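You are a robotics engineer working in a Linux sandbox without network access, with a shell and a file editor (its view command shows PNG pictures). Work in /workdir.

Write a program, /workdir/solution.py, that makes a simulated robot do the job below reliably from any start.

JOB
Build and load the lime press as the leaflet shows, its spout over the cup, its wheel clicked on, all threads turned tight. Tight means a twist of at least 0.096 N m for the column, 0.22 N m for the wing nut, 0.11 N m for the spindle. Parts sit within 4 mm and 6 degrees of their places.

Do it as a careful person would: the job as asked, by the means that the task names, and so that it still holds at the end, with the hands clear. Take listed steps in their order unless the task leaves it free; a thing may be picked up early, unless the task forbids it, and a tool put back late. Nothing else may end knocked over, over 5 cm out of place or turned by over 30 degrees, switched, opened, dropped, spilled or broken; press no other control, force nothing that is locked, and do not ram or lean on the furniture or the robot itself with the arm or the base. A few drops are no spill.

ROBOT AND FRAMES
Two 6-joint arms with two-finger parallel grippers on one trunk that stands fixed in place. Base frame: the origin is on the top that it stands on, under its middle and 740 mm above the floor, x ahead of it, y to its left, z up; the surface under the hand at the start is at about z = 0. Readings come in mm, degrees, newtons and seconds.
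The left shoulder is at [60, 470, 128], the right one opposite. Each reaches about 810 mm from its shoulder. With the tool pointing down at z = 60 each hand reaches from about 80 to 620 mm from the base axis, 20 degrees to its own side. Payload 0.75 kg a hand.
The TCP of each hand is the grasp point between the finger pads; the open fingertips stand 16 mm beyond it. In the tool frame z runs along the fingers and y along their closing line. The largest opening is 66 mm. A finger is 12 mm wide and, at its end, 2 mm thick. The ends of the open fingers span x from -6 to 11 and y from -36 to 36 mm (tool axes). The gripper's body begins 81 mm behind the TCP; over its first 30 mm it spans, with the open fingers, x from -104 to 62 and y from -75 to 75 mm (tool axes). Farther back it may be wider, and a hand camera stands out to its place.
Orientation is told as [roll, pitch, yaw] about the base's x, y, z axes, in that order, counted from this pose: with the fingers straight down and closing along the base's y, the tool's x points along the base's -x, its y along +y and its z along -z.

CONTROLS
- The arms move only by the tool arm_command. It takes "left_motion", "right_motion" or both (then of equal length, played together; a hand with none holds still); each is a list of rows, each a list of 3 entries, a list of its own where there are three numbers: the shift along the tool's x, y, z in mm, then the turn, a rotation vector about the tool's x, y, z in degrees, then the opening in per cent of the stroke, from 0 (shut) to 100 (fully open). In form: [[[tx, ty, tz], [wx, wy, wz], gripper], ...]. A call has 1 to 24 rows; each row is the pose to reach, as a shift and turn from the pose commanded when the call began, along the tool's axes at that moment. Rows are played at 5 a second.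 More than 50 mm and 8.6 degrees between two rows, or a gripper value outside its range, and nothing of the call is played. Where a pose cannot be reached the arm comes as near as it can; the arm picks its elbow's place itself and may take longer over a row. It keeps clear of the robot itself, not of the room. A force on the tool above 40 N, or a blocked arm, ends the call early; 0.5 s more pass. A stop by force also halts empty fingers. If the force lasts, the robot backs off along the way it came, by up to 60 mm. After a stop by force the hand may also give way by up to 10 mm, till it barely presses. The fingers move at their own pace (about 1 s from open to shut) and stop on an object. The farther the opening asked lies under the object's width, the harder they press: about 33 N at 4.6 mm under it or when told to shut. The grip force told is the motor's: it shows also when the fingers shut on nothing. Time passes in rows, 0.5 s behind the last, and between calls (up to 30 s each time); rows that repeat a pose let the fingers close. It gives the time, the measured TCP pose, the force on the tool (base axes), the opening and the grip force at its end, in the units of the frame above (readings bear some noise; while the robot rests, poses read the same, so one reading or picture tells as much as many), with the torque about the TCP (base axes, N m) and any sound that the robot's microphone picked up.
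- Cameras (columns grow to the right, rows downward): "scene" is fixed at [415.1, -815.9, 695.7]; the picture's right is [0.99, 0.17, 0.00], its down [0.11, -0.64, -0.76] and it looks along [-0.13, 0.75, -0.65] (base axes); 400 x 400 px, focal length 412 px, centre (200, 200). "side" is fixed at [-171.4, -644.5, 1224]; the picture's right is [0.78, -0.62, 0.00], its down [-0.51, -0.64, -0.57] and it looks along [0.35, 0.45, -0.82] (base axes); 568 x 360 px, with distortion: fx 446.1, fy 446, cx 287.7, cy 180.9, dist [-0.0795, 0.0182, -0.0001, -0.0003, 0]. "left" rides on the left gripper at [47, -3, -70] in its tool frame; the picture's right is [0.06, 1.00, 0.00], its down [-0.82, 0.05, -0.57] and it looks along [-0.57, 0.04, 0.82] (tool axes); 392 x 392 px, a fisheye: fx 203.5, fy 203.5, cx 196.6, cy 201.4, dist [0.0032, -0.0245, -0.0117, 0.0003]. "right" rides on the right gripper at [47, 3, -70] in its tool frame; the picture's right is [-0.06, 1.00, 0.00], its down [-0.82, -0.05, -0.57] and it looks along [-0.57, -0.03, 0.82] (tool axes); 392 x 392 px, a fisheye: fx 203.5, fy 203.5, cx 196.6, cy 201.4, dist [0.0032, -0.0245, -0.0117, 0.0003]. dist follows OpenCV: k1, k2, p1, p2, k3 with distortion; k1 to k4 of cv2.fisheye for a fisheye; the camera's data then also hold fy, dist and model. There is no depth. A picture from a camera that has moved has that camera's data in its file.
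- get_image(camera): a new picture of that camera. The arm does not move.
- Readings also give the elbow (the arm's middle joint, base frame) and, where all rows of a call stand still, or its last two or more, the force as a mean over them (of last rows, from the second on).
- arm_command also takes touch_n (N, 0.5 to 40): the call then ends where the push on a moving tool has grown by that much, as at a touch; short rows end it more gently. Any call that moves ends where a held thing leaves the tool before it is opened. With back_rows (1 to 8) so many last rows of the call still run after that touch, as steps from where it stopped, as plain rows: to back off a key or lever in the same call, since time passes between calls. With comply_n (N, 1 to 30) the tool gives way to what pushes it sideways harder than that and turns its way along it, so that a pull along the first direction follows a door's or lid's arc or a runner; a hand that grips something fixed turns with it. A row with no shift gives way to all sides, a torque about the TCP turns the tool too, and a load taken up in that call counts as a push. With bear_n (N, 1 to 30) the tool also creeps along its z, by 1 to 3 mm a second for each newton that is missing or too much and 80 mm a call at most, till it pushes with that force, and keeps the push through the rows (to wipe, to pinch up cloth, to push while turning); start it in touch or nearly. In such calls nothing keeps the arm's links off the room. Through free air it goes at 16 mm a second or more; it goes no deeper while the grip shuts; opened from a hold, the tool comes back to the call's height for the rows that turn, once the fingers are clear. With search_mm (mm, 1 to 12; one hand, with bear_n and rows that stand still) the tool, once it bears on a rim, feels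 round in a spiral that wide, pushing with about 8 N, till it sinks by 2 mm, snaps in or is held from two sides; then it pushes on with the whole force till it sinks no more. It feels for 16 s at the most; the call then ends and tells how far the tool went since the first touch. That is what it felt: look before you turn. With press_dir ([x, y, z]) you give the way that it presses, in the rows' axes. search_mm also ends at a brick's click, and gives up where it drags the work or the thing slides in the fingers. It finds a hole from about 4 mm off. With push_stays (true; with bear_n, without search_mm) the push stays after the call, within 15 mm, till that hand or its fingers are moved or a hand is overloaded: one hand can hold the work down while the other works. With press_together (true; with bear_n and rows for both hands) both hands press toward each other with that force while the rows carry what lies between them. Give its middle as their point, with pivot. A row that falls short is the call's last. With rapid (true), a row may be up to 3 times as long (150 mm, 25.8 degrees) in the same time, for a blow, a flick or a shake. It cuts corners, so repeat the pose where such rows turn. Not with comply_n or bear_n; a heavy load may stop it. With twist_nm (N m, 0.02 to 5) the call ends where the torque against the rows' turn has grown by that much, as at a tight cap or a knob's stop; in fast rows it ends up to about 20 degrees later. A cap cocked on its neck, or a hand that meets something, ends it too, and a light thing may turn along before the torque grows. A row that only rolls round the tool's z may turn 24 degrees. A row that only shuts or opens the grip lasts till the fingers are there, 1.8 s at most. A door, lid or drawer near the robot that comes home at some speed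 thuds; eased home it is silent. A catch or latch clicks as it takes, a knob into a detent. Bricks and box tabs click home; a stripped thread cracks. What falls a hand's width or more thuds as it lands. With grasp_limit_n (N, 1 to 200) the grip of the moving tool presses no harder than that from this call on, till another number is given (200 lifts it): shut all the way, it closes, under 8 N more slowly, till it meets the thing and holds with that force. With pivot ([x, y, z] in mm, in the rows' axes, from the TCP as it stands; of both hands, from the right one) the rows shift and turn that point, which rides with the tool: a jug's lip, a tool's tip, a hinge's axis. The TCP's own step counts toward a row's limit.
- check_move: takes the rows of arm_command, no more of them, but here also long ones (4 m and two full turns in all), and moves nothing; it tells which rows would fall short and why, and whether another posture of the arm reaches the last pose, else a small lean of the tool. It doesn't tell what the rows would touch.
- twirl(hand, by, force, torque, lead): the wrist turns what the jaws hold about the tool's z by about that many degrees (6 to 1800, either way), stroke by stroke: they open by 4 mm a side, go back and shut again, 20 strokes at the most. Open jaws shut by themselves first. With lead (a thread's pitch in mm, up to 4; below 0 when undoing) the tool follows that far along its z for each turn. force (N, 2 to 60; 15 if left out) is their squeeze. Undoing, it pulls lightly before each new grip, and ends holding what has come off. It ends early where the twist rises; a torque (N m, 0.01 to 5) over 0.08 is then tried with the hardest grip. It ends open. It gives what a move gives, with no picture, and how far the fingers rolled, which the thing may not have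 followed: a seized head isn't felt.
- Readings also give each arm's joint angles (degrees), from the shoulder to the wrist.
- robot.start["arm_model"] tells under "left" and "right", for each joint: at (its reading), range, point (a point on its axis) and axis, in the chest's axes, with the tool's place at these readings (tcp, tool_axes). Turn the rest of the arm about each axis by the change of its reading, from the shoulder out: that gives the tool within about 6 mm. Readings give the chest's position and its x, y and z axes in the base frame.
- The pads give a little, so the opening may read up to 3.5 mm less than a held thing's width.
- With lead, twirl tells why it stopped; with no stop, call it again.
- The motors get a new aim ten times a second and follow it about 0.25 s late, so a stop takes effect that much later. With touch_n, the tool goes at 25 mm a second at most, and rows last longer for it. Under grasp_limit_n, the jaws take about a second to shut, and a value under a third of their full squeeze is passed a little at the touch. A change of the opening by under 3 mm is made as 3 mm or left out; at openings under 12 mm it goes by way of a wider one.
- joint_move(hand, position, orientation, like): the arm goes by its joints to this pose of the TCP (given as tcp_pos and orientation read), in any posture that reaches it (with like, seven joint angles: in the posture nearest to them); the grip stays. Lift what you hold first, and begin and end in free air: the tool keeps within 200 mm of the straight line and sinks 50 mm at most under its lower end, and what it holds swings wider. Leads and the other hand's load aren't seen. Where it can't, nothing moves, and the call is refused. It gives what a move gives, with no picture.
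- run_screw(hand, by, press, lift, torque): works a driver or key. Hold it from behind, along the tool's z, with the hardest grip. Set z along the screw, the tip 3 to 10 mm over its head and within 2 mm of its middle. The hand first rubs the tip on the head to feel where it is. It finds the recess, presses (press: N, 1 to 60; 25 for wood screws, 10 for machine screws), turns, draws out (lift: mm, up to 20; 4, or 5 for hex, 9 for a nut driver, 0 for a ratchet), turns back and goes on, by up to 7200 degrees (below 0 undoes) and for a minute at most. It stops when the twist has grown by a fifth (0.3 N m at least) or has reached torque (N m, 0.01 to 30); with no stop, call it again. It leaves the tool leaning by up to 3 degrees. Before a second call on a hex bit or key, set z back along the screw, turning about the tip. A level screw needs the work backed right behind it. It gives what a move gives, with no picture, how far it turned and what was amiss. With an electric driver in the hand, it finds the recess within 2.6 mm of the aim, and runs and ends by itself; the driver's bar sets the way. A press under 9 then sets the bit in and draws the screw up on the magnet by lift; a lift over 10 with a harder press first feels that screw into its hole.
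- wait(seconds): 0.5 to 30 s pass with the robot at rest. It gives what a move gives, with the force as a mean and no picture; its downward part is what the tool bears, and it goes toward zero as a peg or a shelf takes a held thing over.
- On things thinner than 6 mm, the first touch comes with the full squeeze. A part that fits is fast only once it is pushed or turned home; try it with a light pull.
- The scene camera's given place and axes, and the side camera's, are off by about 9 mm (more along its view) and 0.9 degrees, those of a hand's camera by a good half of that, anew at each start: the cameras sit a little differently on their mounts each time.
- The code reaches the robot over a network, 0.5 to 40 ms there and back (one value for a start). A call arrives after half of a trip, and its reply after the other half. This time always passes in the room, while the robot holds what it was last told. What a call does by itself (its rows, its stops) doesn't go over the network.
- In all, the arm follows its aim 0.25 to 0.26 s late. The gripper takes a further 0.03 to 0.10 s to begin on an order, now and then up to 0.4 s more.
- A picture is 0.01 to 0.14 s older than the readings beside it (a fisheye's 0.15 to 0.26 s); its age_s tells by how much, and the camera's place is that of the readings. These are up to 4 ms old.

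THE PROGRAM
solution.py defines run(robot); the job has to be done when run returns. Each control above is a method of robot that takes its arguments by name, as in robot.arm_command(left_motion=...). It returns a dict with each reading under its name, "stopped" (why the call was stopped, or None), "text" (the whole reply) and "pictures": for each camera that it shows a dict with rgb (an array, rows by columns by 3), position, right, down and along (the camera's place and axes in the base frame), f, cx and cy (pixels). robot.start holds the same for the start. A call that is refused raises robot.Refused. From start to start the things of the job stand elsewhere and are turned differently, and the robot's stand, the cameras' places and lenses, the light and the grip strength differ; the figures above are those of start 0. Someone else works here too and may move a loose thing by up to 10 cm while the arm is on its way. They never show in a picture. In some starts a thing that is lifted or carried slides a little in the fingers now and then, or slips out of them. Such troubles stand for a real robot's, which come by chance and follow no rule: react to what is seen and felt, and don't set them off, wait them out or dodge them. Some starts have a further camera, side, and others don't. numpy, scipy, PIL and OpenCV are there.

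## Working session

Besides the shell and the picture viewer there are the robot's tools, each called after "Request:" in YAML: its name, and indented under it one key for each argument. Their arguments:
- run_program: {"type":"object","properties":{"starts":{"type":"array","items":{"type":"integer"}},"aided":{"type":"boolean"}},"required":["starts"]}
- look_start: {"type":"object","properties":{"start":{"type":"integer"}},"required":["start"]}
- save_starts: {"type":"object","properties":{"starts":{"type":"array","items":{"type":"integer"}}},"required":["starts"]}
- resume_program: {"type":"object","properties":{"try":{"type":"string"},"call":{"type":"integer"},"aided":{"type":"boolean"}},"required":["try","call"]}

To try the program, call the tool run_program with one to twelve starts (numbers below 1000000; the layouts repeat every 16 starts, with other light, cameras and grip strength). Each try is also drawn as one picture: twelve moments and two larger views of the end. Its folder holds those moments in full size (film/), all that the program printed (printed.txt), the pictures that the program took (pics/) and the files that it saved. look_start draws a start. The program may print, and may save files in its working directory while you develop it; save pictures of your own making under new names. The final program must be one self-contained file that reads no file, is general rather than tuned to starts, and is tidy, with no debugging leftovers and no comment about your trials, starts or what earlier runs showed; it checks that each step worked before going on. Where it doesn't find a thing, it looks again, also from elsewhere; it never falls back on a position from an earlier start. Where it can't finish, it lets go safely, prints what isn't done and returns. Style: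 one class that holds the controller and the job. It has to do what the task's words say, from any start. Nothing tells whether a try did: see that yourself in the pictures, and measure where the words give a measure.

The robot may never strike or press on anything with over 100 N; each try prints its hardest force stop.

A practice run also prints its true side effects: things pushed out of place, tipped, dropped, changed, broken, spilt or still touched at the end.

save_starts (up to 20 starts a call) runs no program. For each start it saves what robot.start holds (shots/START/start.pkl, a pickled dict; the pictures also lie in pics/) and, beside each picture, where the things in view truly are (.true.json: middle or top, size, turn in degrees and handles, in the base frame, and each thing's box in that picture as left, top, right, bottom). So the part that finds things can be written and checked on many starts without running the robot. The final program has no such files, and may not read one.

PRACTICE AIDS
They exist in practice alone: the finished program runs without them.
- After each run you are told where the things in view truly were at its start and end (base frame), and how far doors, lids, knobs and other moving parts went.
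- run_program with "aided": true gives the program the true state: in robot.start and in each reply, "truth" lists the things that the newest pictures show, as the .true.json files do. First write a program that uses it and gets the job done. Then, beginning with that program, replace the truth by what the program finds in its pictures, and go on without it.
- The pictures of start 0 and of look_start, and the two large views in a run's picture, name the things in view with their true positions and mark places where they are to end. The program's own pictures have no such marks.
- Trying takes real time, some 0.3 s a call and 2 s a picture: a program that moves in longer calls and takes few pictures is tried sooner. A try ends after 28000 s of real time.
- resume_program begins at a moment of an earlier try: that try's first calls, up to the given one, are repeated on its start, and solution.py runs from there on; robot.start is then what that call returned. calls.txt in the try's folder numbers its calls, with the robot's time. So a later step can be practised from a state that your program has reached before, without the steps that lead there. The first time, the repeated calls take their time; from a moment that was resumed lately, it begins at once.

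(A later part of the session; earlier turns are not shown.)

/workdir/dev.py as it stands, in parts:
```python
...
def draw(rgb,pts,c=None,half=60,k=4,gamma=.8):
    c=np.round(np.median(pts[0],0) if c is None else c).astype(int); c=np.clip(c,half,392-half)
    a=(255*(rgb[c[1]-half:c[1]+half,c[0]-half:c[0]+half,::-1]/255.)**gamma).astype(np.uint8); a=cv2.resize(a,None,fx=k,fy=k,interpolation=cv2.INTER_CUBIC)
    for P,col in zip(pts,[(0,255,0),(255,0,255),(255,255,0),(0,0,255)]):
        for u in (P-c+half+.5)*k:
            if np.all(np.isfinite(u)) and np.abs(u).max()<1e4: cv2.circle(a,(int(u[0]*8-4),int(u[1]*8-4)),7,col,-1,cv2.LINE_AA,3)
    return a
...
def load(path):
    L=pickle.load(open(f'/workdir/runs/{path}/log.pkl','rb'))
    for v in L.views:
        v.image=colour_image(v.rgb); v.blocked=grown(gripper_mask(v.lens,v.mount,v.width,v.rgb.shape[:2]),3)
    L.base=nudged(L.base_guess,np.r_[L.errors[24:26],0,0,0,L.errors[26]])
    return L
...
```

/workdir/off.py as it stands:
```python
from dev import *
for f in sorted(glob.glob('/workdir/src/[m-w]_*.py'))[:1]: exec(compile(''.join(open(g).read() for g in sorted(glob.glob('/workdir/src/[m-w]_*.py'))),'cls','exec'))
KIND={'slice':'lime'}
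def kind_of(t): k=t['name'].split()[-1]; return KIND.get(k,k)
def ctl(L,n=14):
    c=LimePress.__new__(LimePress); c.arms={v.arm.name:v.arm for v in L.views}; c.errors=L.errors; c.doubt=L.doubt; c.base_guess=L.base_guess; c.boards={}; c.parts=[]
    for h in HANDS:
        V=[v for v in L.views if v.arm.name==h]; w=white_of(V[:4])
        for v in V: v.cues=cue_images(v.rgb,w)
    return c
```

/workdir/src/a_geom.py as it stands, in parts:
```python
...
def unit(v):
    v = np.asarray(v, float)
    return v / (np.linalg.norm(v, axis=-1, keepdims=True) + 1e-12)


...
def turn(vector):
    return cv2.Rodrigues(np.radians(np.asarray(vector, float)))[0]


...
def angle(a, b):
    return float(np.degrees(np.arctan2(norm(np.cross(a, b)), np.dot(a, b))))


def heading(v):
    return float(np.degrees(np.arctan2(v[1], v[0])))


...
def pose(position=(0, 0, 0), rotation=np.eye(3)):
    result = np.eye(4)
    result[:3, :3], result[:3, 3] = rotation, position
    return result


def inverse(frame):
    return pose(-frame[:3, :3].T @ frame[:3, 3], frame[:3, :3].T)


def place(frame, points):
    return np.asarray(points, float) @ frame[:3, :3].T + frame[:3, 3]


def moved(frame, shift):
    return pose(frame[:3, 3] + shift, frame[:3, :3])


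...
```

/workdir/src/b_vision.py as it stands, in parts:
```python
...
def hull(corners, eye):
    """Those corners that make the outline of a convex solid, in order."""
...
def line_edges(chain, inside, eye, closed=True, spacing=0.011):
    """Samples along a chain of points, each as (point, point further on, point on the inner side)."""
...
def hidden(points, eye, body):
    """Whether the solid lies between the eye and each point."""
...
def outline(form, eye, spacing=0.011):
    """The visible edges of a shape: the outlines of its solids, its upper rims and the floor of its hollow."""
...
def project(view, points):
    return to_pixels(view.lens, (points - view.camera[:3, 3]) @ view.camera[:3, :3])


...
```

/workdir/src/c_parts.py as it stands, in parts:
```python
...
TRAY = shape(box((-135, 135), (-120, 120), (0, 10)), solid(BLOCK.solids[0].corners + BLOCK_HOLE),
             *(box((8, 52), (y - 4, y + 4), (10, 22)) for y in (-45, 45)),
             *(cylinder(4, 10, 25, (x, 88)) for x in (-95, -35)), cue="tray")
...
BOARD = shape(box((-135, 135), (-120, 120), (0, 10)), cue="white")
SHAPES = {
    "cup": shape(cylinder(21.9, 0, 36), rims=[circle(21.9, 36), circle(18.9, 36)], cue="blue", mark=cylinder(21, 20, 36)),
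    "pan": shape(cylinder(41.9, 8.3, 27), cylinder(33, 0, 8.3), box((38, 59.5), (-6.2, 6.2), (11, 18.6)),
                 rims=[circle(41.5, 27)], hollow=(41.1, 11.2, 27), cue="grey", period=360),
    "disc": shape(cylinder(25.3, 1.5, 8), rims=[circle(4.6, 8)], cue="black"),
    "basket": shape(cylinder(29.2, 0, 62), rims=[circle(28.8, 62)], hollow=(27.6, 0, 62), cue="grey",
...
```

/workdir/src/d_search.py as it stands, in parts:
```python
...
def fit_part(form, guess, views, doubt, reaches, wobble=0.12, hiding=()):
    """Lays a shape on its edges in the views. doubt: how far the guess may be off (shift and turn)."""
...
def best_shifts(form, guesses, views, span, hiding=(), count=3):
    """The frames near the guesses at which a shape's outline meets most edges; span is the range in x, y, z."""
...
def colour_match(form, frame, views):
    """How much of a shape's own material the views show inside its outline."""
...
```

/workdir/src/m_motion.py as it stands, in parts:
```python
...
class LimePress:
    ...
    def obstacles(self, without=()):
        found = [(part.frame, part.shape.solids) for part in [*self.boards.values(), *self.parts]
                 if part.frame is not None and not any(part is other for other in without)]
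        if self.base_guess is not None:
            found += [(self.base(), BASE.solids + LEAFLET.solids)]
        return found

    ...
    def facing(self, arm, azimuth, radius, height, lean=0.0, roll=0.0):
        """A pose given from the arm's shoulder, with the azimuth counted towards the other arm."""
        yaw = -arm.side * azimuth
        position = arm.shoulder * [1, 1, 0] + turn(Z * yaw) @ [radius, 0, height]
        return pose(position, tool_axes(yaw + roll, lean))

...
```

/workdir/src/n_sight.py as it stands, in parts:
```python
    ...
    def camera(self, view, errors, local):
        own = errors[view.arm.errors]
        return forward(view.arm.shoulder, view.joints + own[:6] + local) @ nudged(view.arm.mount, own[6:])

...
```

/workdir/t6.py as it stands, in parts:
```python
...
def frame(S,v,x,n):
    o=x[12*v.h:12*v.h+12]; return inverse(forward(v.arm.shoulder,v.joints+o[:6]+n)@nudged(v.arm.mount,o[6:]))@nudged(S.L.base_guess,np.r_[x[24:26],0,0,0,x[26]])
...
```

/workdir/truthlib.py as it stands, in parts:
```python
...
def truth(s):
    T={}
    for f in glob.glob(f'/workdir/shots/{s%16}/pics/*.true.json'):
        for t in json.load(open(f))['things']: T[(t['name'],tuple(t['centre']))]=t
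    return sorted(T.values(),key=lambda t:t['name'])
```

Request:
run_program:
  starts: [0,2,3,7,9,11,13,14,1]
  aided: true

```text
start 0: the program ran to its end; ended at 150 s after 102 calls; force stops 0; side effects: none; picture: runs/024_start0/film.png
truly, at the start (base frame, mm): red press base middle [306.0, -30.0, 30.0], turned -90.0 degrees; blue juice cup middle [201.0, 385.0, 18.0], turned -132.0 degrees; juice pan middle [424.0, 347.0, 21.0], turned -123.0 degrees; black drain disc middle [278.0, 328.0, 14.0], turned -166.0 degrees; steel basket middle [445.0, 132.0, 41.0], turned 180.0 degrees; lime slice middle [122.0, 271.0, 6.0], turned -13.0 degrees; lime slice middle [226.0, 148.0, 16.0], turned 130.0 degrees; wooden plunger middle [313.0, 165.0, 38.0], turned -90.0 degrees; red crossbar middle [349.0, -286.0, 31.0], turned -89.0 degrees; washer middle [282.0, -199.0, 22.0], turned -89.0 degrees; washer middle [222.0, -200.0, 22.0], turned -89.0 degrees; column middle [418.0, -201.0, 94.0], turned -89.0 degrees; wing nut middle [387.0, -327.0, 18.0], turned 55.0 degrees; column middle [418.0, -260.0, 94.0], turned -89.0 degrees; wing nut middle [192.0, -387.0, 18.0], turned -53.0 degrees; spindle middle [544.0, -387.0, 12.0], turned -58.0 degrees
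truly, at the end (base frame, mm): red press base middle [306.0, -30.0, 30.0], turned -90.0 degrees; blue juice cup middle [201.0, 385.0, 18.0], turned -132.0 degrees; juice pan middle [424.0, 347.0, 21.0], turned -123.0 degrees; black drain disc middle [278.0, 328.0, 14.0], turned -166.0 degrees; steel basket middle [445.0, 132.0, 41.0], turned 180.0 degrees; lime slice middle [122.0, 271.0, 6.0], turned -13.0 degrees; lime slice middle [226.0, 148.0, 16.0], turned 130.0 degrees; wooden plunger middle [313.0, 165.0, 38.0], turned -90.0 degrees; red crossbar middle [349.0, -286.0, 31.0], turned -89.0 degrees; washer middle [282.0, -199.0, 22.0], turned -89.0 degrees; washer middle [222.0, -200.0, 22.0], turned -89.0 degrees; column middle [418.0, -201.0, 94.0], turned -89.0 degrees; wing nut middle [387.0, -327.0, 18.0], turned 55.0 degrees; column middle [418.0, -260.0, 94.0], turned -89.0 degrees; spindle middle [544.0, -387.0, 12.0], turned -58.0 degrees; black hand wheel middle [449.0, -414.0, 19.0], turned -80.0 degrees
spot err [5, 1037, 630, 35]
the right hand gets no view of the spindle
  [67 105s] right hand out of reach, approached as far as the arm can: row 1 (row 1: the arm would meet the robot's body; short by 3.0 mm and 4.0 degrees)
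  [86 130s] right hand out of reach, approached as far as the arm can: row 5 (row 5: the arm would meet the robot's body; short by 1.0 mm and 14.0 degrees)
  [87 131s] right hand out of reach, approached as far as the arm can: row 1 (row 1: the arm would meet the robot's body; short by 3.0 mm and 14.0 degrees)
  [91 138s] right hand out of reach, approached as far as the arm can: row 10 (row 10: the arm would meet the robot's body; short by 1.0 mm and 7.0 degrees)
  [92 139s] right hand out of reach, approached as far as the arm can: row 1 (row 1: the arm would meet the robot's body; short by 2.0 mm and 15.0 degrees)
  [93 140s] right hand out of reach, approached as far as the arm can: row 1 (row 1: the arm would meet the robot's body; short by 3.0 mm and 13.0 degrees)
the right hand gets no view of the nut

start 2: the program ran to its end; ended at 140 s after 97 calls; force stops 0; side effects: none; picture: runs/024_start2/film.png
truly, at the start (base frame, mm): red press base middle [306.0, -30.0, 30.0], turned -90.0 degrees; blue juice cup middle [221.0, 305.0, 28.0], turned -90.0 degrees; juice pan middle [436.0, 290.0, 24.0], turned 146.0 degrees; black drain disc middle [292.0, 307.0, 14.0], turned -100.0 degrees; steel basket middle [415.0, 165.0, 41.0], turned -63.0 degrees; lime slice middle [127.0, 263.0, 6.0], turned -168.0 degrees; lime slice middle [226.0, 148.0, 16.0], turned 130.0 degrees; wooden plunger middle [313.0, 165.0, 38.0], turned -90.0 degrees; red crossbar middle [346.0, -291.0, 31.0], turned -94.0 degrees; washer middle [287.0, -199.0, 22.0], turned -94.0 degrees; washer middle [227.0, -195.0, 22.0], turned -94.0 degrees; column middle [421.0, -211.0, 94.0], turned -94.0 degrees; wing nut middle [282.0, -267.0, 20.0], turned -94.0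 degrees; column middle [417.0, -271.0, 94.0], turned -94.0 degrees; wing nut middle [203.0, -371.0, 18.0], turned -89.0 degrees; spindle middle [453.0, -307.0, 15.0], turned 51.0 degrees
truly, at the end (base frame, mm): red press base middle [306.0, -30.0, 30.0], turned -90.0 degrees; blue juice cup middle [221.0, 305.0, 28.0], turned -90.0 degrees; juice pan middle [436.0, 290.0, 24.0], turned 146.0 degrees; black drain disc middle [292.0, 307.0, 14.0], turned -100.0 degrees; steel basket middle [415.0, 165.0, 41.0], turned -63.0 degrees; lime slice middle [127.0, 263.0, 6.0], turned -168.0 degrees; lime slice middle [226.0, 148.0, 16.0], turned 130.0 degrees; wooden plunger middle [313.0, 165.0, 38.0], turned -90.0 degrees; red crossbar middle [346.0, -291.0, 31.0], turned -94.0 degrees; washer middle [287.0, -199.0, 22.0], turned -94.0 degrees; washer middle [227.0, -195.0, 22.0], turned -94.0 degrees; column middle [421.0, -211.0, 94.0], turned -94.0 degrees; wing nut middle [282.0, -267.0, 20.0], turned -94.0 degrees; column middle [417.0, -271.0, 94.0], turned -94.0 degrees; wing nut middle [202.0, -369.0, 18.0], turned -89.0 degrees; spindle middle [508.0, -342.0, 12.0], turned 43.0 degrees
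spot err [6, 506, 931, 902]
  [67 105s] right hand out of reach, approached as far as the arm can: row 3 (row 3: the arm would meet the robot's body; short by 5.0 mm and 10.0 degrees)
  [68 106s] right hand out of reach, approached as far as the arm can: row 1 (row 1: the arm would meet the robot's body; short by 8.0 mm and 13.0 degrees)
  [69 107s] right hand out of reach, approached as far as the arm can: row 1 (row 1: the arm would meet the robot's body; short by 8.0 mm and 12.0 degrees)
the right hand gets no view of the spindle
the right hand gets no view of the spindle
  [76 115s] right hand out of reach, approached as far as the arm can: row 1 (row 1: the arm would meet the robot's body; short by 4.0 mm and 2.0 degrees)

start 3: the program ran to its end; ended at 145 s after 100 calls; force stops 0; side effects: none; picture: runs/024_start3/film.png
truly, at the start (base frame, mm): red press base middle [356.0, 20.0, 30.0], turned -90.0 degrees; blue juice cup middle [198.0, 298.0, 18.0], turned 52.0 degrees; juice pan middle [505.0, 312.0, 24.0], turned -29.0 degrees; black drain disc middle [363.0, 336.0, 14.0], turned -91.0 degrees; steel basket middle [470.0, 197.0, 41.0], turned -91.0 degrees; lime slice middle [242.0, 483.0, 6.0], turned 4.0 degrees; lime slice middle [290.0, 188.0, 16.0], turned 129.0 degrees; wooden plunger middle [377.0, 204.0, 38.0], turned -91.0 degrees; red crossbar middle [401.0, -235.0, 31.0], turned -90.0 degrees; washer middle [336.0, -147.0, 22.0], turned -90.0 degrees; washer middle [276.0, -147.0, 22.0], turned -90.0 degrees; column middle [471.0, -150.0, 94.0], turned -90.0 degrees; wing nut middle [336.0, -215.0, 20.0], turned -90.0 degrees; column middle [471.0, -210.0, 94.0], turned -90.0 degrees; wing nut middle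 [276.0, -215.0, 20.0], turned -90.0 degrees; spindle middle [492.0, -356.0, 19.0], turned -125.0 degrees
truly, at the end (base frame, mm): red press base middle [356.0, 20.0, 30.0], turned -90.0 degrees; blue juice cup middle [198.0, 298.0, 18.0], turned 52.0 degrees; juice pan middle [505.0, 312.0, 24.0], turned -29.0 degrees; black drain disc middle [363.0, 336.0, 14.0], turned -91.0 degrees; steel basket middle [470.0, 197.0, 41.0], turned -91.0 degrees; lime slice middle [242.0, 483.0, 6.0], turned 4.0 degrees; lime slice middle [290.0, 188.0, 16.0], turned 129.0 degrees; wooden plunger middle [377.0, 204.0, 38.0], turned -91.0 degrees; red crossbar middle [401.0, -235.0, 31.0], turned -90.0 degrees; washer middle [336.0, -147.0, 22.0], turned -90.0 degrees; washer middle [276.0, -147.0, 22.0], turned -90.0 degrees; column middle [471.0, -150.0, 94.0], turned -90.0 degrees; wing nut middle [336.0, -215.0, 20.0], turned -90.0 degrees; column middle [471.0, -210.0, 94.0], turned -90.0 degrees; wing nut middle [276.0, -215.0, 20.0], turned -90.0 degrees; spindle middle [492.0, -356.0, 19.0], turned -125.0 degrees
spot err [12, 840, 30, 21]

start 7: the program ran to its end; ended at 139 s after 97 calls; force stops 0; side effects: none; picture: runs/024_start7/film.png
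truly, at the start (base frame, mm): red press base middle [356.0, -80.0, 30.0], turned -90.0 degrees; blue juice cup middle [233.0, 335.0, 18.0], turned -98.0 degrees; juice pan middle [512.0, 223.0, 22.0], turned -135.0 degrees; black drain disc middle [346.0, 247.0, 14.0], turned -90.0 degrees; steel basket middle [477.0, 98.0, 41.0], turned 134.0 degrees; lime slice middle [193.0, 197.0, 6.0], turned 86.0 degrees; lime slice middle [276.0, 98.0, 16.0], turned 130.0 degrees; wooden plunger middle [363.0, 115.0, 38.0], turned -90.0 degrees; red crossbar middle [400.0, -361.0, 31.0], turned -86.0 degrees; washer middle [328.0, -278.0, 22.0], turned -86.0 degrees; washer middle [269.0, -282.0, 22.0], turned -86.0 degrees; column middle [463.0, -271.0, 94.0], turned -86.0 degrees; wing nut middle [333.0, -345.0, 20.0], turned -86.0 degrees; column middle [468.0, -331.0, 94.0], turned -86.0 degrees; wing nut middle [272.0, -453.0, 18.0], turned 3.0 degrees; spindle middle [519.0, -378.0, 19.0], turned -21.0 degrees
truly, at the end (base frame, mm): red press base middle [356.0, -80.0, 30.0], turned -90.0 degrees; blue juice cup middle [233.0, 335.0, 18.0], turned -98.0 degrees; juice pan middle [512.0, 223.0, 22.0], turned -135.0 degrees; black drain disc middle [346.0, 247.0, 14.0], turned -90.0 degrees; steel basket middle [477.0, 98.0, 41.0], turned 134.0 degrees; lime slice middle [193.0, 197.0, 6.0], turned 86.0 degrees; lime slice middle [276.0, 98.0, 16.0], turned 130.0 degrees; wooden plunger middle [363.0, 115.0, 38.0], turned -90.0 degrees; red crossbar middle [400.0, -361.0, 31.0], turned -86.0 degrees; washer middle [328.0, -278.0, 22.0], turned -86.0 degrees; washer middle [269.0, -282.0, 22.0], turned -86.0 degrees; column middle [463.0, -271.0, 94.0], turned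 -86.0 degrees; wing nut middle [333.0, -345.0, 20.0], turned -86.0 degrees; column middle [468.0, -331.0, 94.0], turned -86.0 degrees; wing nut middle [272.0, -453.0, 18.0], turned 3.0 degrees; spindle middle [519.0, -378.0, 19.0], turned -21.0 degrees
spot err [4, 605, 949, 923]
  [67 105s] right hand out of reach, approached as far as the arm can: row 1 (row 1: the arm would meet the robot's body; short by 5.0 mm and 11.0 degrees)
  [68 106s] right hand out of reach, approached as far as the arm can: row 1 (row 1: the arm would meet the robot's body; short by 13.0 mm and 12.0 degrees)
  [69 107s] right hand out of reach, approached as far as the arm can: row 1 (row 1: the arm would meet the robot's body; short by 12.0 mm and 12.0 degrees)
the right hand gets no view of the spindle
the right hand gets no view of the spindle
  [76 117s] right hand out of reach, approached as far as the arm can: row 5 (row 5: the arm would meet the robot's body; short by 3.0 mm and 7.0 degrees)

start 9: the program ran to its end; ended at 141 s after 93 calls; force stops 0; side effects: none; picture: runs/024_start9/film.png
truly, at the start (base frame, mm): red press base middle [306.0, -30.0, 30.0], turned -90.0 degrees; blue juice cup middle [204.0, 346.0, 28.0], turned -47.0 degrees; juice pan middle [459.0, 328.0, 21.0], turned -133.0 degrees; black drain disc middle [333.0, 342.0, 14.0], turned -13.0 degrees; steel basket middle [424.0, 204.0, 41.0], turned -166.0 degrees; lime slice middle [135.0, 268.0, 6.0], turned 6.0 degrees; lime slice middle [223.0, 151.0, 16.0], turned 128.0 degrees; wooden plunger middle [311.0, 166.0, 38.0], turned -92.0 degrees; red crossbar middle [348.0, -305.0, 31.0], turned -90.0 degrees; washer middle [283.0, -217.0, 22.0], turned -90.0 degrees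; washer middle [223.0, -216.0, 22.0], turned -90.0 degrees; column middle [418.0, -220.0, 94.0], turned -90.0 degrees; wing nut middle [283.0, -285.0, 20.0], turned -90.0 degrees; column middle [418.0, -280.0, 94.0], turned -90.0 degrees; wing nut middle [168.0, -410.0, 10.0], turned 86.0 degrees; spindle middle [423.0, -313.0, 22.0], turned 98.0 degrees
truly, at the end (base frame, mm): red press base middle [306.0, -30.0, 30.0], turned -90.0 degrees; blue juice cup middle [204.0, 346.0, 28.0], turned -47.0 degrees; juice pan middle [459.0, 328.0, 21.0], turned -133.0 degrees; black drain disc middle [333.0, 342.0, 14.0], turned -13.0 degrees; steel basket middle [424.0, 204.0, 41.0], turned -166.0 degrees; lime slice middle [135.0, 268.0, 6.0], turned 6.0 degrees; lime slice middle [223.0, 151.0, 16.0], turned 128.0 degrees; wooden plunger middle [311.0, 166.0, 38.0], turned -92.0 degrees; red crossbar middle [348.0, -305.0, 31.0], turned -90.0 degrees; washer middle [223.0, -216.0, 22.0], turned -90.0 degrees; column middle [418.0, -220.0, 94.0], turned -90.0 degrees; wing nut middle [283.0, -285.0, 20.0], turned -90.0 degrees; column middle [418.0, -280.0, 94.0], turned -90.0 degrees; wing nut middle [168.0, -410.0, 10.0], turned 86.0 degrees; spindle middle [423.0, -313.0, 22.0], turned 98.0 degrees; black hand wheel middle [247.0, -374.0, 21.0], turned -90.0 degrees
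spot err [69, 3, 928, 116]
the right hand gets no view of the spindle
  [73 119s] right hand out of reach, approached as far as the arm can: row 11 (row 11: the arm would meet the robot's body; short by 10.0 mm and 1.0 degrees)
  [74 120s] right hand out of reach, approached as far as the arm can: row 1 (row 1: the arm would meet the robot's body; short by 12.0 mm and 8.0 degrees)
  [75 120s] right hand out of reach, approached as far as the arm can: row 1 (row 1: the arm would meet the robot's body; short by 10.0 mm and 11.0 degrees)
the right hand gets no view of the nut

start 11: the program ran to its end; ended at 152 s after 109 calls; force stops 0; side effects: none; picture: runs/024_start11/film.png
truly, at the start (base frame, mm): red press base middle [356.0, 20.0, 30.0], turned -90.0 degrees; blue juice cup middle [262.0, 419.0, 18.0], turned 0.0 degrees; juice pan middle [496.0, 355.0, 24.0], turned -46.0 degrees; black drain disc middle [354.0, 370.0, 14.0], turned 5.0 degrees; steel basket middle [470.0, 215.0, 41.0], turned -98.0 degrees; lime slice middle [193.0, 381.0, 6.0], turned -63.0 degrees; lime slice middle [276.0, 198.0, 16.0], turned 130.0 degrees; wooden plunger middle [363.0, 215.0, 38.0], turned -90.0 degrees; red crossbar middle [406.0, -253.0, 31.0], turned -89.0 degrees; washer middle [339.0, -166.0, 22.0], turned -89.0 degrees; washer middle [279.0, -167.0, 22.0], turned -89.0 degrees; column middle [474.0, -166.0, 94.0], turned -89.0 degrees; wing nut middle [393.0, -368.0, 18.0], turned -5.0 degrees; column middle [475.0, -226.0, 94.0], turned -89.0 degrees; wing nut middle [230.0, -301.0, 8.0], turned -20.0 degrees; spindle middle [517.0, -293.0, 15.0], turned -104.0 degrees
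truly, at the end (base frame, mm): red press base middle [356.0, 20.0, 30.0], turned -90.0 degrees; blue juice cup middle [262.0, 419.0, 18.0], turned 0.0 degrees; juice pan middle [496.0, 355.0, 24.0], turned -46.0 degrees; black drain disc middle [354.0, 370.0, 14.0], turned 5.0 degrees; steel basket middle [470.0, 215.0, 41.0], turned -98.0 degrees; lime slice middle [193.0, 381.0, 6.0], turned -63.0 degrees; lime slice middle [276.0, 198.0, 16.0], turned 130.0 degrees; wooden plunger middle [363.0, 215.0, 38.0], turned -90.0 degrees; red crossbar middle [406.0, -253.0, 31.0], turned -89.0 degrees; washer middle [339.0, -166.0, 22.0], turned -89.0 degrees; washer middle [279.0, -167.0, 22.0], turned -89.0 degrees; column middle [474.0, -166.0, 94.0], turned -89.0 degrees; wing nut middle [393.0, -368.0, 18.0], turned -5.0 degrees; column middle [475.0, -226.0, 94.0], turned -89.0 degrees; wing nut middle [230.0, -301.0, 8.0], turned -20.0 degrees; spindle middle [517.0, -293.0, 15.0], turned -104.0 degrees
spot err [7, 40, 299, 422]
  [97 139s] right hand out of reach, approached as far as the arm can: row 4 (row 4: the arm would meet the robot's body; short by 3.0 mm and 5.0 degrees)

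start 13: the program ran to its end; ended at 142 s after 109 calls; force stops 0; side effects: none; picture: runs/024_start13/film.png
truly, at the start (base frame, mm): red press base middle [356.0, 20.0, 30.0], turned -90.0 degrees; blue juice cup middle [172.0, 323.0, 18.0], turned -125.0 degrees; juice pan middle [469.0, 292.0, 24.0], turned -86.0 degrees; black drain disc middle [355.0, 367.0, 14.0], turned 9.0 degrees; steel basket middle [452.0, 204.0, 41.0], turned -89.0 degrees; lime slice middle [249.0, 366.0, 16.0], turned 170.0 degrees; lime slice middle [272.0, 189.0, 16.0], turned 131.0 degrees; wooden plunger middle [359.0, 208.0, 38.0], turned -89.0 degrees; red crossbar middle [401.0, -235.0, 31.0], turned -90.0 degrees; washer middle [336.0, -147.0, 22.0], turned -90.0 degrees; washer middle [276.0, -147.0, 22.0], turned -90.0 degrees; column middle [471.0, -150.0, 94.0], turned -90.0 degrees; wing nut middle [336.0, -215.0, 20.0], turned -90.0 degrees; column middle [471.0, -210.0, 94.0], turned -90.0 degrees; wing nut middle [198.0, -313.0, 8.0], turned 52.0 degrees; spindle middle [421.0, -89.0, 12.0], turned 89.0 degrees
truly, at the end (base frame, mm): red press base middle [356.0, 20.0, 30.0], turned -90.0 degrees; blue juice cup middle [172.0, 323.0, 18.0], turned -125.0 degrees; juice pan middle [469.0, 292.0, 24.0], turned -86.0 degrees; black drain disc middle [355.0, 367.0, 14.0], turned 9.0 degrees; steel basket middle [452.0, 204.0, 41.0], turned -89.0 degrees; lime slice middle [249.0, 366.0, 16.0], turned 170.0 degrees; lime slice middle [272.0, 189.0, 16.0], turned 131.0 degrees; wooden plunger middle [359.0, 208.0, 38.0], turned -89.0 degrees; red crossbar middle [401.0, -235.0, 31.0], turned -90.0 degrees; washer middle [276.0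, -147.0, 22.0], turned -90.0 degrees; column middle [471.0, -150.0, 94.0], turned -90.0 degrees; wing nut middle [336.0, -215.0, 20.0], turned -90.0 degrees; column middle [471.0, -210.0, 94.0], turned -90.0 degrees; wing nut middle [198.0, -313.0, 8.0], turned 52.0 degrees; spindle middle [421.0, -89.0, 12.0], turned 89.0 degrees; black hand wheel middle [324.0, -319.0, 21.0], turned -40.0 degrees
spot err [4, 572, 594, 562]
  [88 119s] right hand out of reach, approached as far as the arm can: row 3 (row 3: the arm would meet the robot's body; short by 4.0 mm and 8.0 degrees)

start 14: the program ran to its end; ended at 144 s after 99 calls; force stops 0; side effects: none; picture: runs/024_start14/film.png
truly, at the start (base frame, mm): red press base middle [356.0, -80.0, 30.0], turned -90.0 degrees; blue juice cup middle [267.0, 311.0, 23.0], turned 94.0 degrees; juice pan middle [496.0, 308.0, 18.0], turned 164.0 degrees; black drain disc middle [368.0, 299.0, 13.0], turned 130.0 degrees; steel basket middle [463.0, 201.0, 41.0], turned 96.0 degrees; lime slice middle [276.0, 173.0, 16.0], turned 90.0 degrees; lime slice middle [276.0, 98.0, 16.0], turned 130.0 degrees; wooden plunger middle [363.0, 115.0, 38.0], turned -90.0 degrees; red crossbar middle [401.0, -340.0, 31.0], turned -86.0 degrees; washer middle [330.0, -257.0, 22.0], turned -86.0 degrees; washer middle [270.0, -261.0, 22.0], turned -86.0 degrees; column middle [465.0, -251.0, 94.0], turned -86.0 degrees; wing nut middle [335.0, -325.0, 20.0], turned -86.0 degrees; column middle [469.0, -311.0, 94.0], turned -86.0 degrees; wing nut middle [275.0, -329.0, 20.0], turned -86.0 degrees; spindle middle [475.0, -357.0, 22.0], turned 7.0 degrees
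truly, at the end (base frame, mm): red press base middle [356.0, -80.0, 30.0], turned -90.0 degrees; blue juice cup middle [267.0, 311.0, 23.0], turned 94.0 degrees; juice pan middle [496.0, 308.0, 18.0], turned 164.0 degrees; black drain disc middle [368.0, 299.0, 13.0], turned 130.0 degrees; steel basket middle [463.0, 201.0, 41.0], turned 96.0 degrees; lime slice middle [276.0, 173.0, 16.0], turned 90.0 degrees; lime slice middle [276.0, 98.0, 16.0], turned 130.0 degrees; wooden plunger middle [363.0, 115.0, 38.0], turned -90.0 degrees; red crossbar middle [401.0, -340.0, 31.0], turned -86.0 degrees; washer middle [330.0, -257.0, 22.0], turned -86.0 degrees; washer middle [270.0, -261.0, 22.0], turned -86.0 degrees; column middle [465.0, -251.0, 94.0], turned -86.0 degrees; wing nut middle [335.0, -325.0, 20.0], turned -86.0 degrees; column middle [469.0, -311.0, 94.0], turned -86.0 degrees; wing nut middle [275.0, -329.0, 20.0], turned -86.0 degrees; spindle middle [475.0, -357.0, 22.0], turned 7.0 degrees
spot err [2, 32, 946, 928]
the right hand gets no view of the spindle

start 1: the program ran to its end; ended at 143 s after 100 calls; force stops 0; side effects: none; picture: runs/024_start1/film.png
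truly, at the start (base frame, mm): red press base middle [356.0, -30.0, 30.0], turned -90.0 degrees; blue juice cup middle [185.0, 343.0, 18.0], turned -59.0 degrees; juice pan middle [503.0, 354.0, 19.0], turned -152.0 degrees; black drain disc middle [394.0, 328.0, 14.0], turned -31.0 degrees; steel basket middle [493.0, 156.0, 41.0], turned -81.0 degrees; lime slice middle [254.0, 371.0, 6.0], turned -82.0 degrees; lime slice middle [276.0, 148.0, 16.0], turned 130.0 degrees; wooden plunger middle [363.0, 165.0, 38.0], turned -90.0 degrees; red crossbar middle [401.0, -285.0, 31.0], turned -90.0 degrees; washer middle [336.0, -197.0, 22.0], turned -90.0 degrees; washer middle [276.0, -197.0, 22.0], turned -90.0 degrees; column middle [471.0, -200.0, 94.0], turned -90.0 degrees; wing nut middle [515.0, -272.0, 9.0], turned 1.0 degrees; column middle [471.0, -260.0, 94.0], turned -90.0 degrees; wing nut middle [232.0, -394.0, 11.0], turned 102.0 degrees; spindle middle [457.0, -131.0, 12.0], turned 102.0 degrees
truly, at the end (base frame, mm): red press base middle [356.0, -30.0, 30.0], turned -90.0 degrees; blue juice cup middle [185.0, 343.0, 18.0], turned -59.0 degrees; juice pan middle [503.0, 354.0, 19.0], turned -152.0 degrees; black drain disc middle [394.0, 328.0, 14.0], turned -31.0 degrees; steel basket middle [493.0, 156.0, 41.0], turned -81.0 degrees; lime slice middle [254.0, 371.0, 6.0], turned -82.0 degrees; lime slice middle [276.0, 148.0, 16.0], turned 130.0 degrees; wooden plunger middle [363.0, 165.0, 38.0], turned -90.0 degrees; red crossbar middle [401.0, -285.0, 31.0], turned -90.0 degrees; washer middle [336.0, -197.0, 22.0], turned -90.0 degrees; washer middle [276.0, -197.0, 22.0], turned -90.0 degrees; column middle [471.0, -200.0, 94.0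], turned -90.0 degrees; wing nut middle [515.0, -272.0, 9.0], turned 1.0 degrees; column middle [471.0, -260.0, 94.0], turned -90.0 degrees; wing nut middle [232.0, -394.0, 11.0], turned 102.0 degrees; spindle middle [457.0, -131.0, 12.0], turned 102.0 degrees
spot err [2, 38, 770, 728]
the right hand gets no view of the spindle
  [79 121s] right hand out of reach, approached as far as the arm can: row 5 (row 5: the arm would meet the robot's body; short by 4.0 mm and 0.0 degrees)
```

```bash
cd /workdir; cat > t15.py <<'E'
from off import *
S=(0,2,3,7,9,11,13,14,1)
def get(s):
    L=load(f'024_start{s}'); c=ctl(L); B=pickle.load(open(f'runs/024_start{s}/boards.pkl','rb'))
    c.boards={k:Data(frame=f,shape=TRAY if k=='tray' else BOARD) for k,f in B.items()}
    c.parts=[Data(kind=k,shape=SHAPES[k],frame=f,seat=None,misses=[]) for k,f in L.parts]
    return L,c
def ov(v,form,frames,half=60,k=3):
    pts=[project(v,place(f,outline(form,place(inverse(f),v.camera[:3,3]),0.025)[:,0])) for f in frames]
    return draw(v.rgb,pts,None,half,k)
def grid(ims,n,name='v/s.png'):
    ims=ims+[0*ims[0]]*(-len(ims)%n); cv2.imwrite(name,np.vstack([np.hstack(ims[i:i+n]) for i in range(0,len(ims),n)]))
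if __name__=='__main__':
    ims=[]
    for s in S:
        L,c=get(s); V=[v for v in L.views if v.tag=='spindle']
        for v in V[:2]: ims.append(ov(v,SHAPES['spindle'],[v.guess],60,2))
    grid(ims,6)
E
python3 t15.py
```

```text
(no output)
```

View /workdir/v/s.png

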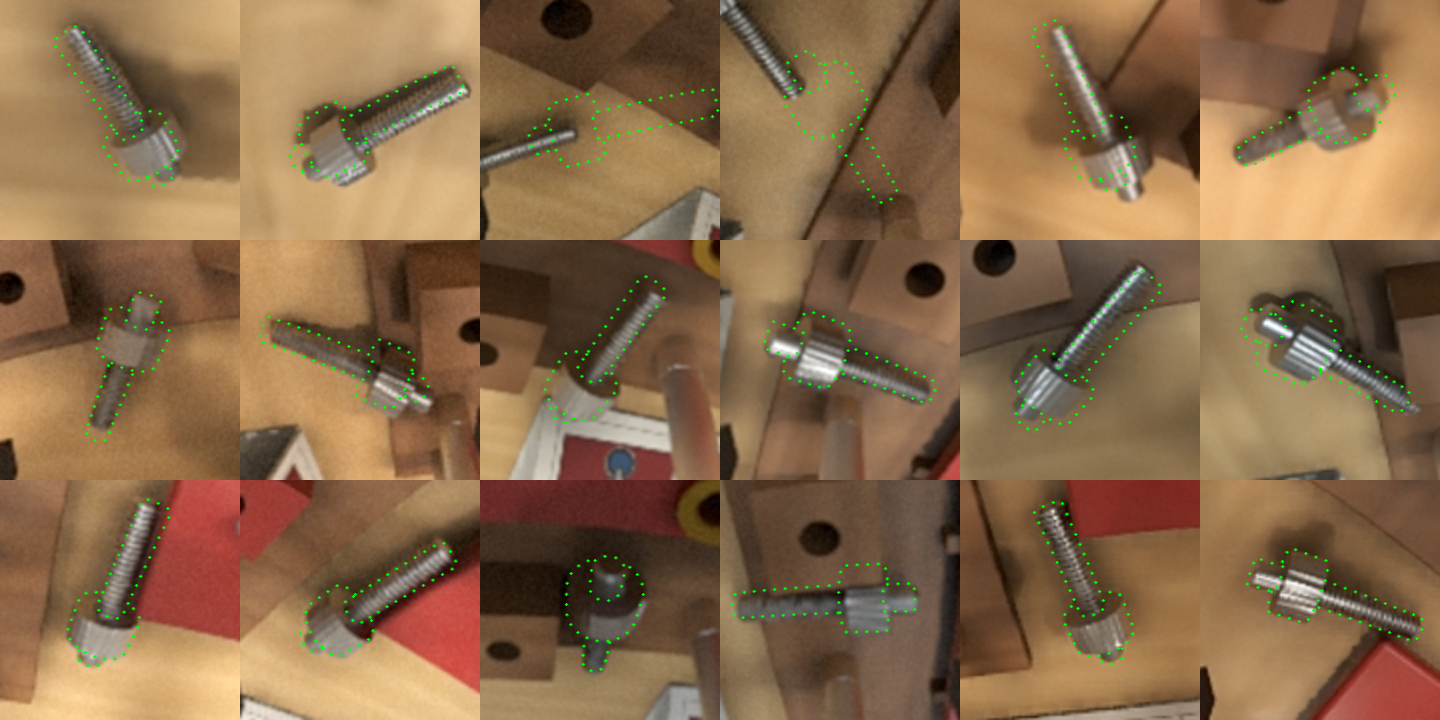

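```bash
cd /workdir; cat > t16.py <<'E'
from t15 import *
form=SHAPES['spindle']
RESTS=((81,12),(81,22),(69,19),(93.5,15.3))
def gleam(form,eye,spacing=0.011,up=np.array([-0.99,0,0.14])):
    pieces=[]
    for body in form.solids:
        normal=unit(body.corners*[1,1,0]); ray=unit(body.corners-eye); facing=(ray*normal).sum(1)
        lit=body.corners[(facing<0.1)&((ray-2*facing[:,None]*normal)@up>-0.1)]
        if len(lit)>3:
            edges=line_edges(hull(lit,eye),lit.mean(0),eye,spacing=spacing)
            for other in form.solids:
                if other is not body: edges=edges[~hidden(edges[:,0],eye,other)]
            pieces.append(edges)
    return np.vstack(pieces)
_outline=outline
def frame_at(xy,yaw,rest):
    R=turn(Z*yaw)@turn(Y*rest[0]); return pose(np.r_[xy,rest[1]]-R@form.middle,R)
def search(c,V,guess,hid):
    mid=place(guess,form.middle); 
    G=[frame_at(mid[:2],yaw,RESTS[0])for yaw in range(0,360,10)]
    G=[moved(g,Z*(mid[2]-12)) for g in G]
    rough=best_shifts(form,G,V,(7.5,7.5,3),hid,4)
    res=[]
    for rest in RESTS:
        gs=[frame_at(place(f,form.middle)[:2],heading(f[:3,2]),rest) for f in rough+[guess]]
        fits=[fit_part(form,f,V,(2,2,0.8,1,1,5),(4,2.5,2),0.12,hid) for f in best_shifts(form,gs,V,(6,6,0),hid,2)]
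        res.append(max(fits,key=lambda r:r.support))
    return res
if __name__=='__main__':
  mode=sys.argv[1]
  if mode=='g': 
    import dev; dev.outline=gleam; 
    for f in (fit_part,best_shifts): f.__globals__['outline']=gleam
  ims=[]
  for s in S:
    L,c=get(s); p=[p for p in c.parts if p.kind=='spindle'][0]; hid=c.obstacles([p])
    for tag in ('spindle','false0','false1'):
        V=[v for v in L.views if v.tag==tag]
        if not V: continue
        t=time.time(); res=search(c,V[:2],V[0].guess,hid); b=max(res,key=lambda r:r.support)
        T=[t for v in V for t in v.truth['things'] if t['name']=='spindle'] if isinstance(V[0].truth,dict) else [t for v in V for t in v.truth if t['name']=='spindle']
        print(s,tag,' '.join('%.2f'%r.support for r in res),place(b.frame,form.middle),'tilt %.0f yaw %.0f'%(angle(b.frame[:3,2],Z),heading(b.frame[:3,2])),'col %.2f'%colour_match(form,b.frame,V[:2]),(T[0]['centre'],T[0]['tilt'],T[0]['yaw']) if T and tag=='spindle' else '','%.1fs'%(time.time()-t))
        if tag=='spindle' and s!=2:
            for v in V: ims.append(draw(v.rgb,[project(v,place(b.frame,o(form,place(inverse(b.frame),v.camera[:3,3]),0.025)[:,0])) for o in (_outline,gleam)],None,55,2))
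  grid(ims,6)
E
python3 t16.py o; python3 t16.py g
```

```text
0 spindle 0.52 0.28 0.27 0.37 [ 552.89 -379.71   12.71] tilt 80 yaw 37 col 0.58 ([544.0, -387.0, 12.0], 81, -58.0) 0.8s
0 false1 0.12 0.18 0.15 0.13 [43.52 11.59 22.23] tilt 81 yaw 76 col 0.44  0.8s
2 spindle 0.18 0.11 0.20 0.13 [ 456.59 -293.64   18.98] tilt 69 yaw 80 col 0.02 ([508.0, -342.0, 12.0], 81, 43.0) 0.7s
3 spindle 0.27 0.33 0.50 0.30 [ 489.4  -354.96   18.33] tilt 69 yaw 52 col 0.54 ([492.0, -356.0, 19.0], 69, -125.0) 0.7s
3 false0 0.27 0.16 0.16 0.30 [125.07 411.51  15.32] tilt 93 yaw 56 col 0.51  0.6s
7 spindle 0.33 0.31 0.55 0.30 [ 518.76 -377.53   19.42] tilt 69 yaw 157 col 0.53 ([519.0, -378.0, 19.0], 69, -21.0) 0.7s
9 spindle 0.29 0.35 0.25 0.36 [ 412.59 -309.48   14.35] tilt 94 yaw 1 col 0.45 ([423.0, -313.0, 22.0], 81, 98.0) 0.7s
9 false0 0.40 0.39 0.36 0.40 [ 480.72 -275.47   12.15] tilt 81 yaw 91 col 0.75  0.7s
11 spindle 0.30 0.38 0.25 0.51 [ 513.4  -297.02   14.54] tilt 93 yaw -51 col 0.57 ([517.0, -293.0, 15.0], 93, -104.0) 0.6s
11 false0 0.34 0.15 0.16 0.33 [ 537.29 -325.54   11.17] tilt 82 yaw 131 col 0.38  0.6s
11 false1 0.13 0.08 0.09 0.11 [ 547.9  -599.89   12.1 ] tilt 81 yaw -2 col 0.43  0.7s
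13 spindle 0.47 0.40 0.29 0.37 [420.49 -89.13  10.89] tilt 81 yaw -6 col 0.56 ([421.0, -89.0, 12.0], 82, 89.0) 0.6s
13 false0 0.30 0.28 0.24 0.29 [121.6  399.25  11.84] tilt 81 yaw 50 col 0.73  0.4s
13 false1 0.33 0.28 0.28 0.29 [144.68 442.03  12.14] tilt 81 yaw -100 col 0.84  0.4s
14 spindle 0.33 0.45 0.29 0.37 [ 475.24 -357.93   23.39] tilt 80 yaw -173 col 0.48 ([475.0, -357.0, 22.0], 80, 7.0) 0.6s
14 false0 0.24 0.36 0.23 0.35 [ 438.95 -362.54   23.34] tilt 80 yaw 6 col 0.26  0.5s
1 spindle 0.47 0.37 0.28 0.33 [ 456.85 -126.75   11.76] tilt 81 yaw 13 col 0.57 ([457.0, -131.0, 12.0], 81, 102.0) 0.6s
1 false0 0.29 0.31 0.25 0.24 [ 479.46 -121.8    22.36] tilt 81 yaw 14 col 0.36  0.6s
0 spindle 0.46 0.30 0.31 0.35 [ 556.19 -381.61   11.93] tilt 81 yaw 38 col 0.53 ([544.0, -387.0, 12.0], 81, -58.0) 0.6s
0 false1 0.15 0.20 0.18 0.17 [42.07 12.25 22.54] tilt 81 yaw 80 col 0.47  0.7s
2 spindle 0.23 0.15 0.17 0.22 [ 449.06 -299.3    11.99] tilt 82 yaw 90 col 0.00 ([508.0, -342.0, 12.0], 81, 43.0) 0.6s
3 spindle 0.33 0.44 0.55 0.32 [ 490.22 -355.08   19.22] tilt 69 yaw 54 col 0.54 ([492.0, -356.0, 19.0], 69, -125.0) 0.6s
3 false0 0.29 0.25 0.28 0.27 [124.23 391.92  11.78] tilt 81 yaw 31 col 0.12  0.4s
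7 spindle 0.34 0.41 0.48 0.28 [ 519.54 -376.02   19.43] tilt 68 yaw 157 col 0.54 ([519.0, -378.0, 19.0], 69, -21.0) 0.5s
9 spindle 0.46 0.45 0.35 0.41 [ 417.17 -305.71   12.26] tilt 81 yaw -12 col 0.54 ([423.0, -313.0, 22.0], 81, 98.0) 0.6s
9 false0 0.37 0.31 0.35 0.35 [ 483.3  -274.86   12.13] tilt 81 yaw 92 col 0.70  0.6s
11 spindle 0.43 0.35 0.31 0.52 [ 514.65 -296.78   15.68] tilt 93 yaw -51 col 0.57 ([517.0, -293.0, 15.0], 93, -104.0) 0.6s
11 false0 0.29 0.15 0.24 0.29 [ 538.5  -324.46   11.62] tilt 81 yaw 131 col 0.38  0.6s
11 false1 0.12 0.11 0.09 0.14 [ 561.6  -598.74   15.37] tilt 93 yaw 179 col 0.42  0.6s
13 spindle 0.55 0.42 0.42 0.52 [419.22 -91.18  13.11] tilt 81 yaw -6 col 0.55 ([421.0, -89.0, 12.0], 82, 89.0) 0.6s
13 false0 0.31 0.26 0.25 0.26 [147.86 400.52  11.81] tilt 81 yaw 29 col 0.07  0.5s
13 false1 0.30 0.33 0.31 0.27 [148.71 453.94  22.14] tilt 81 yaw 92 col 0.54  0.5s
14 spindle 0.36 0.47 0.35 0.29 [ 474.82 -356.05   23.14] tilt 80 yaw -174 col 0.49 ([475.0, -357.0, 22.0], 80, 7.0) 0.6s
14 false0 0.26 0.24 0.25 0.29 [ 450.3  -358.6    15.52] tilt 94 yaw 12 col 0.18  0.7s
1 spindle 0.48 0.38 0.40 0.48 [ 453.62 -125.66   16.65] tilt 94 yaw 14 col 0.54 ([457.0, -131.0, 12.0], 81, 102.0) 0.6s
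1 false0 0.34 0.33 0.28 0.36 [ 481.28 -123.09   16.08] tilt 93 yaw 14 col 0.37  0.5s
```

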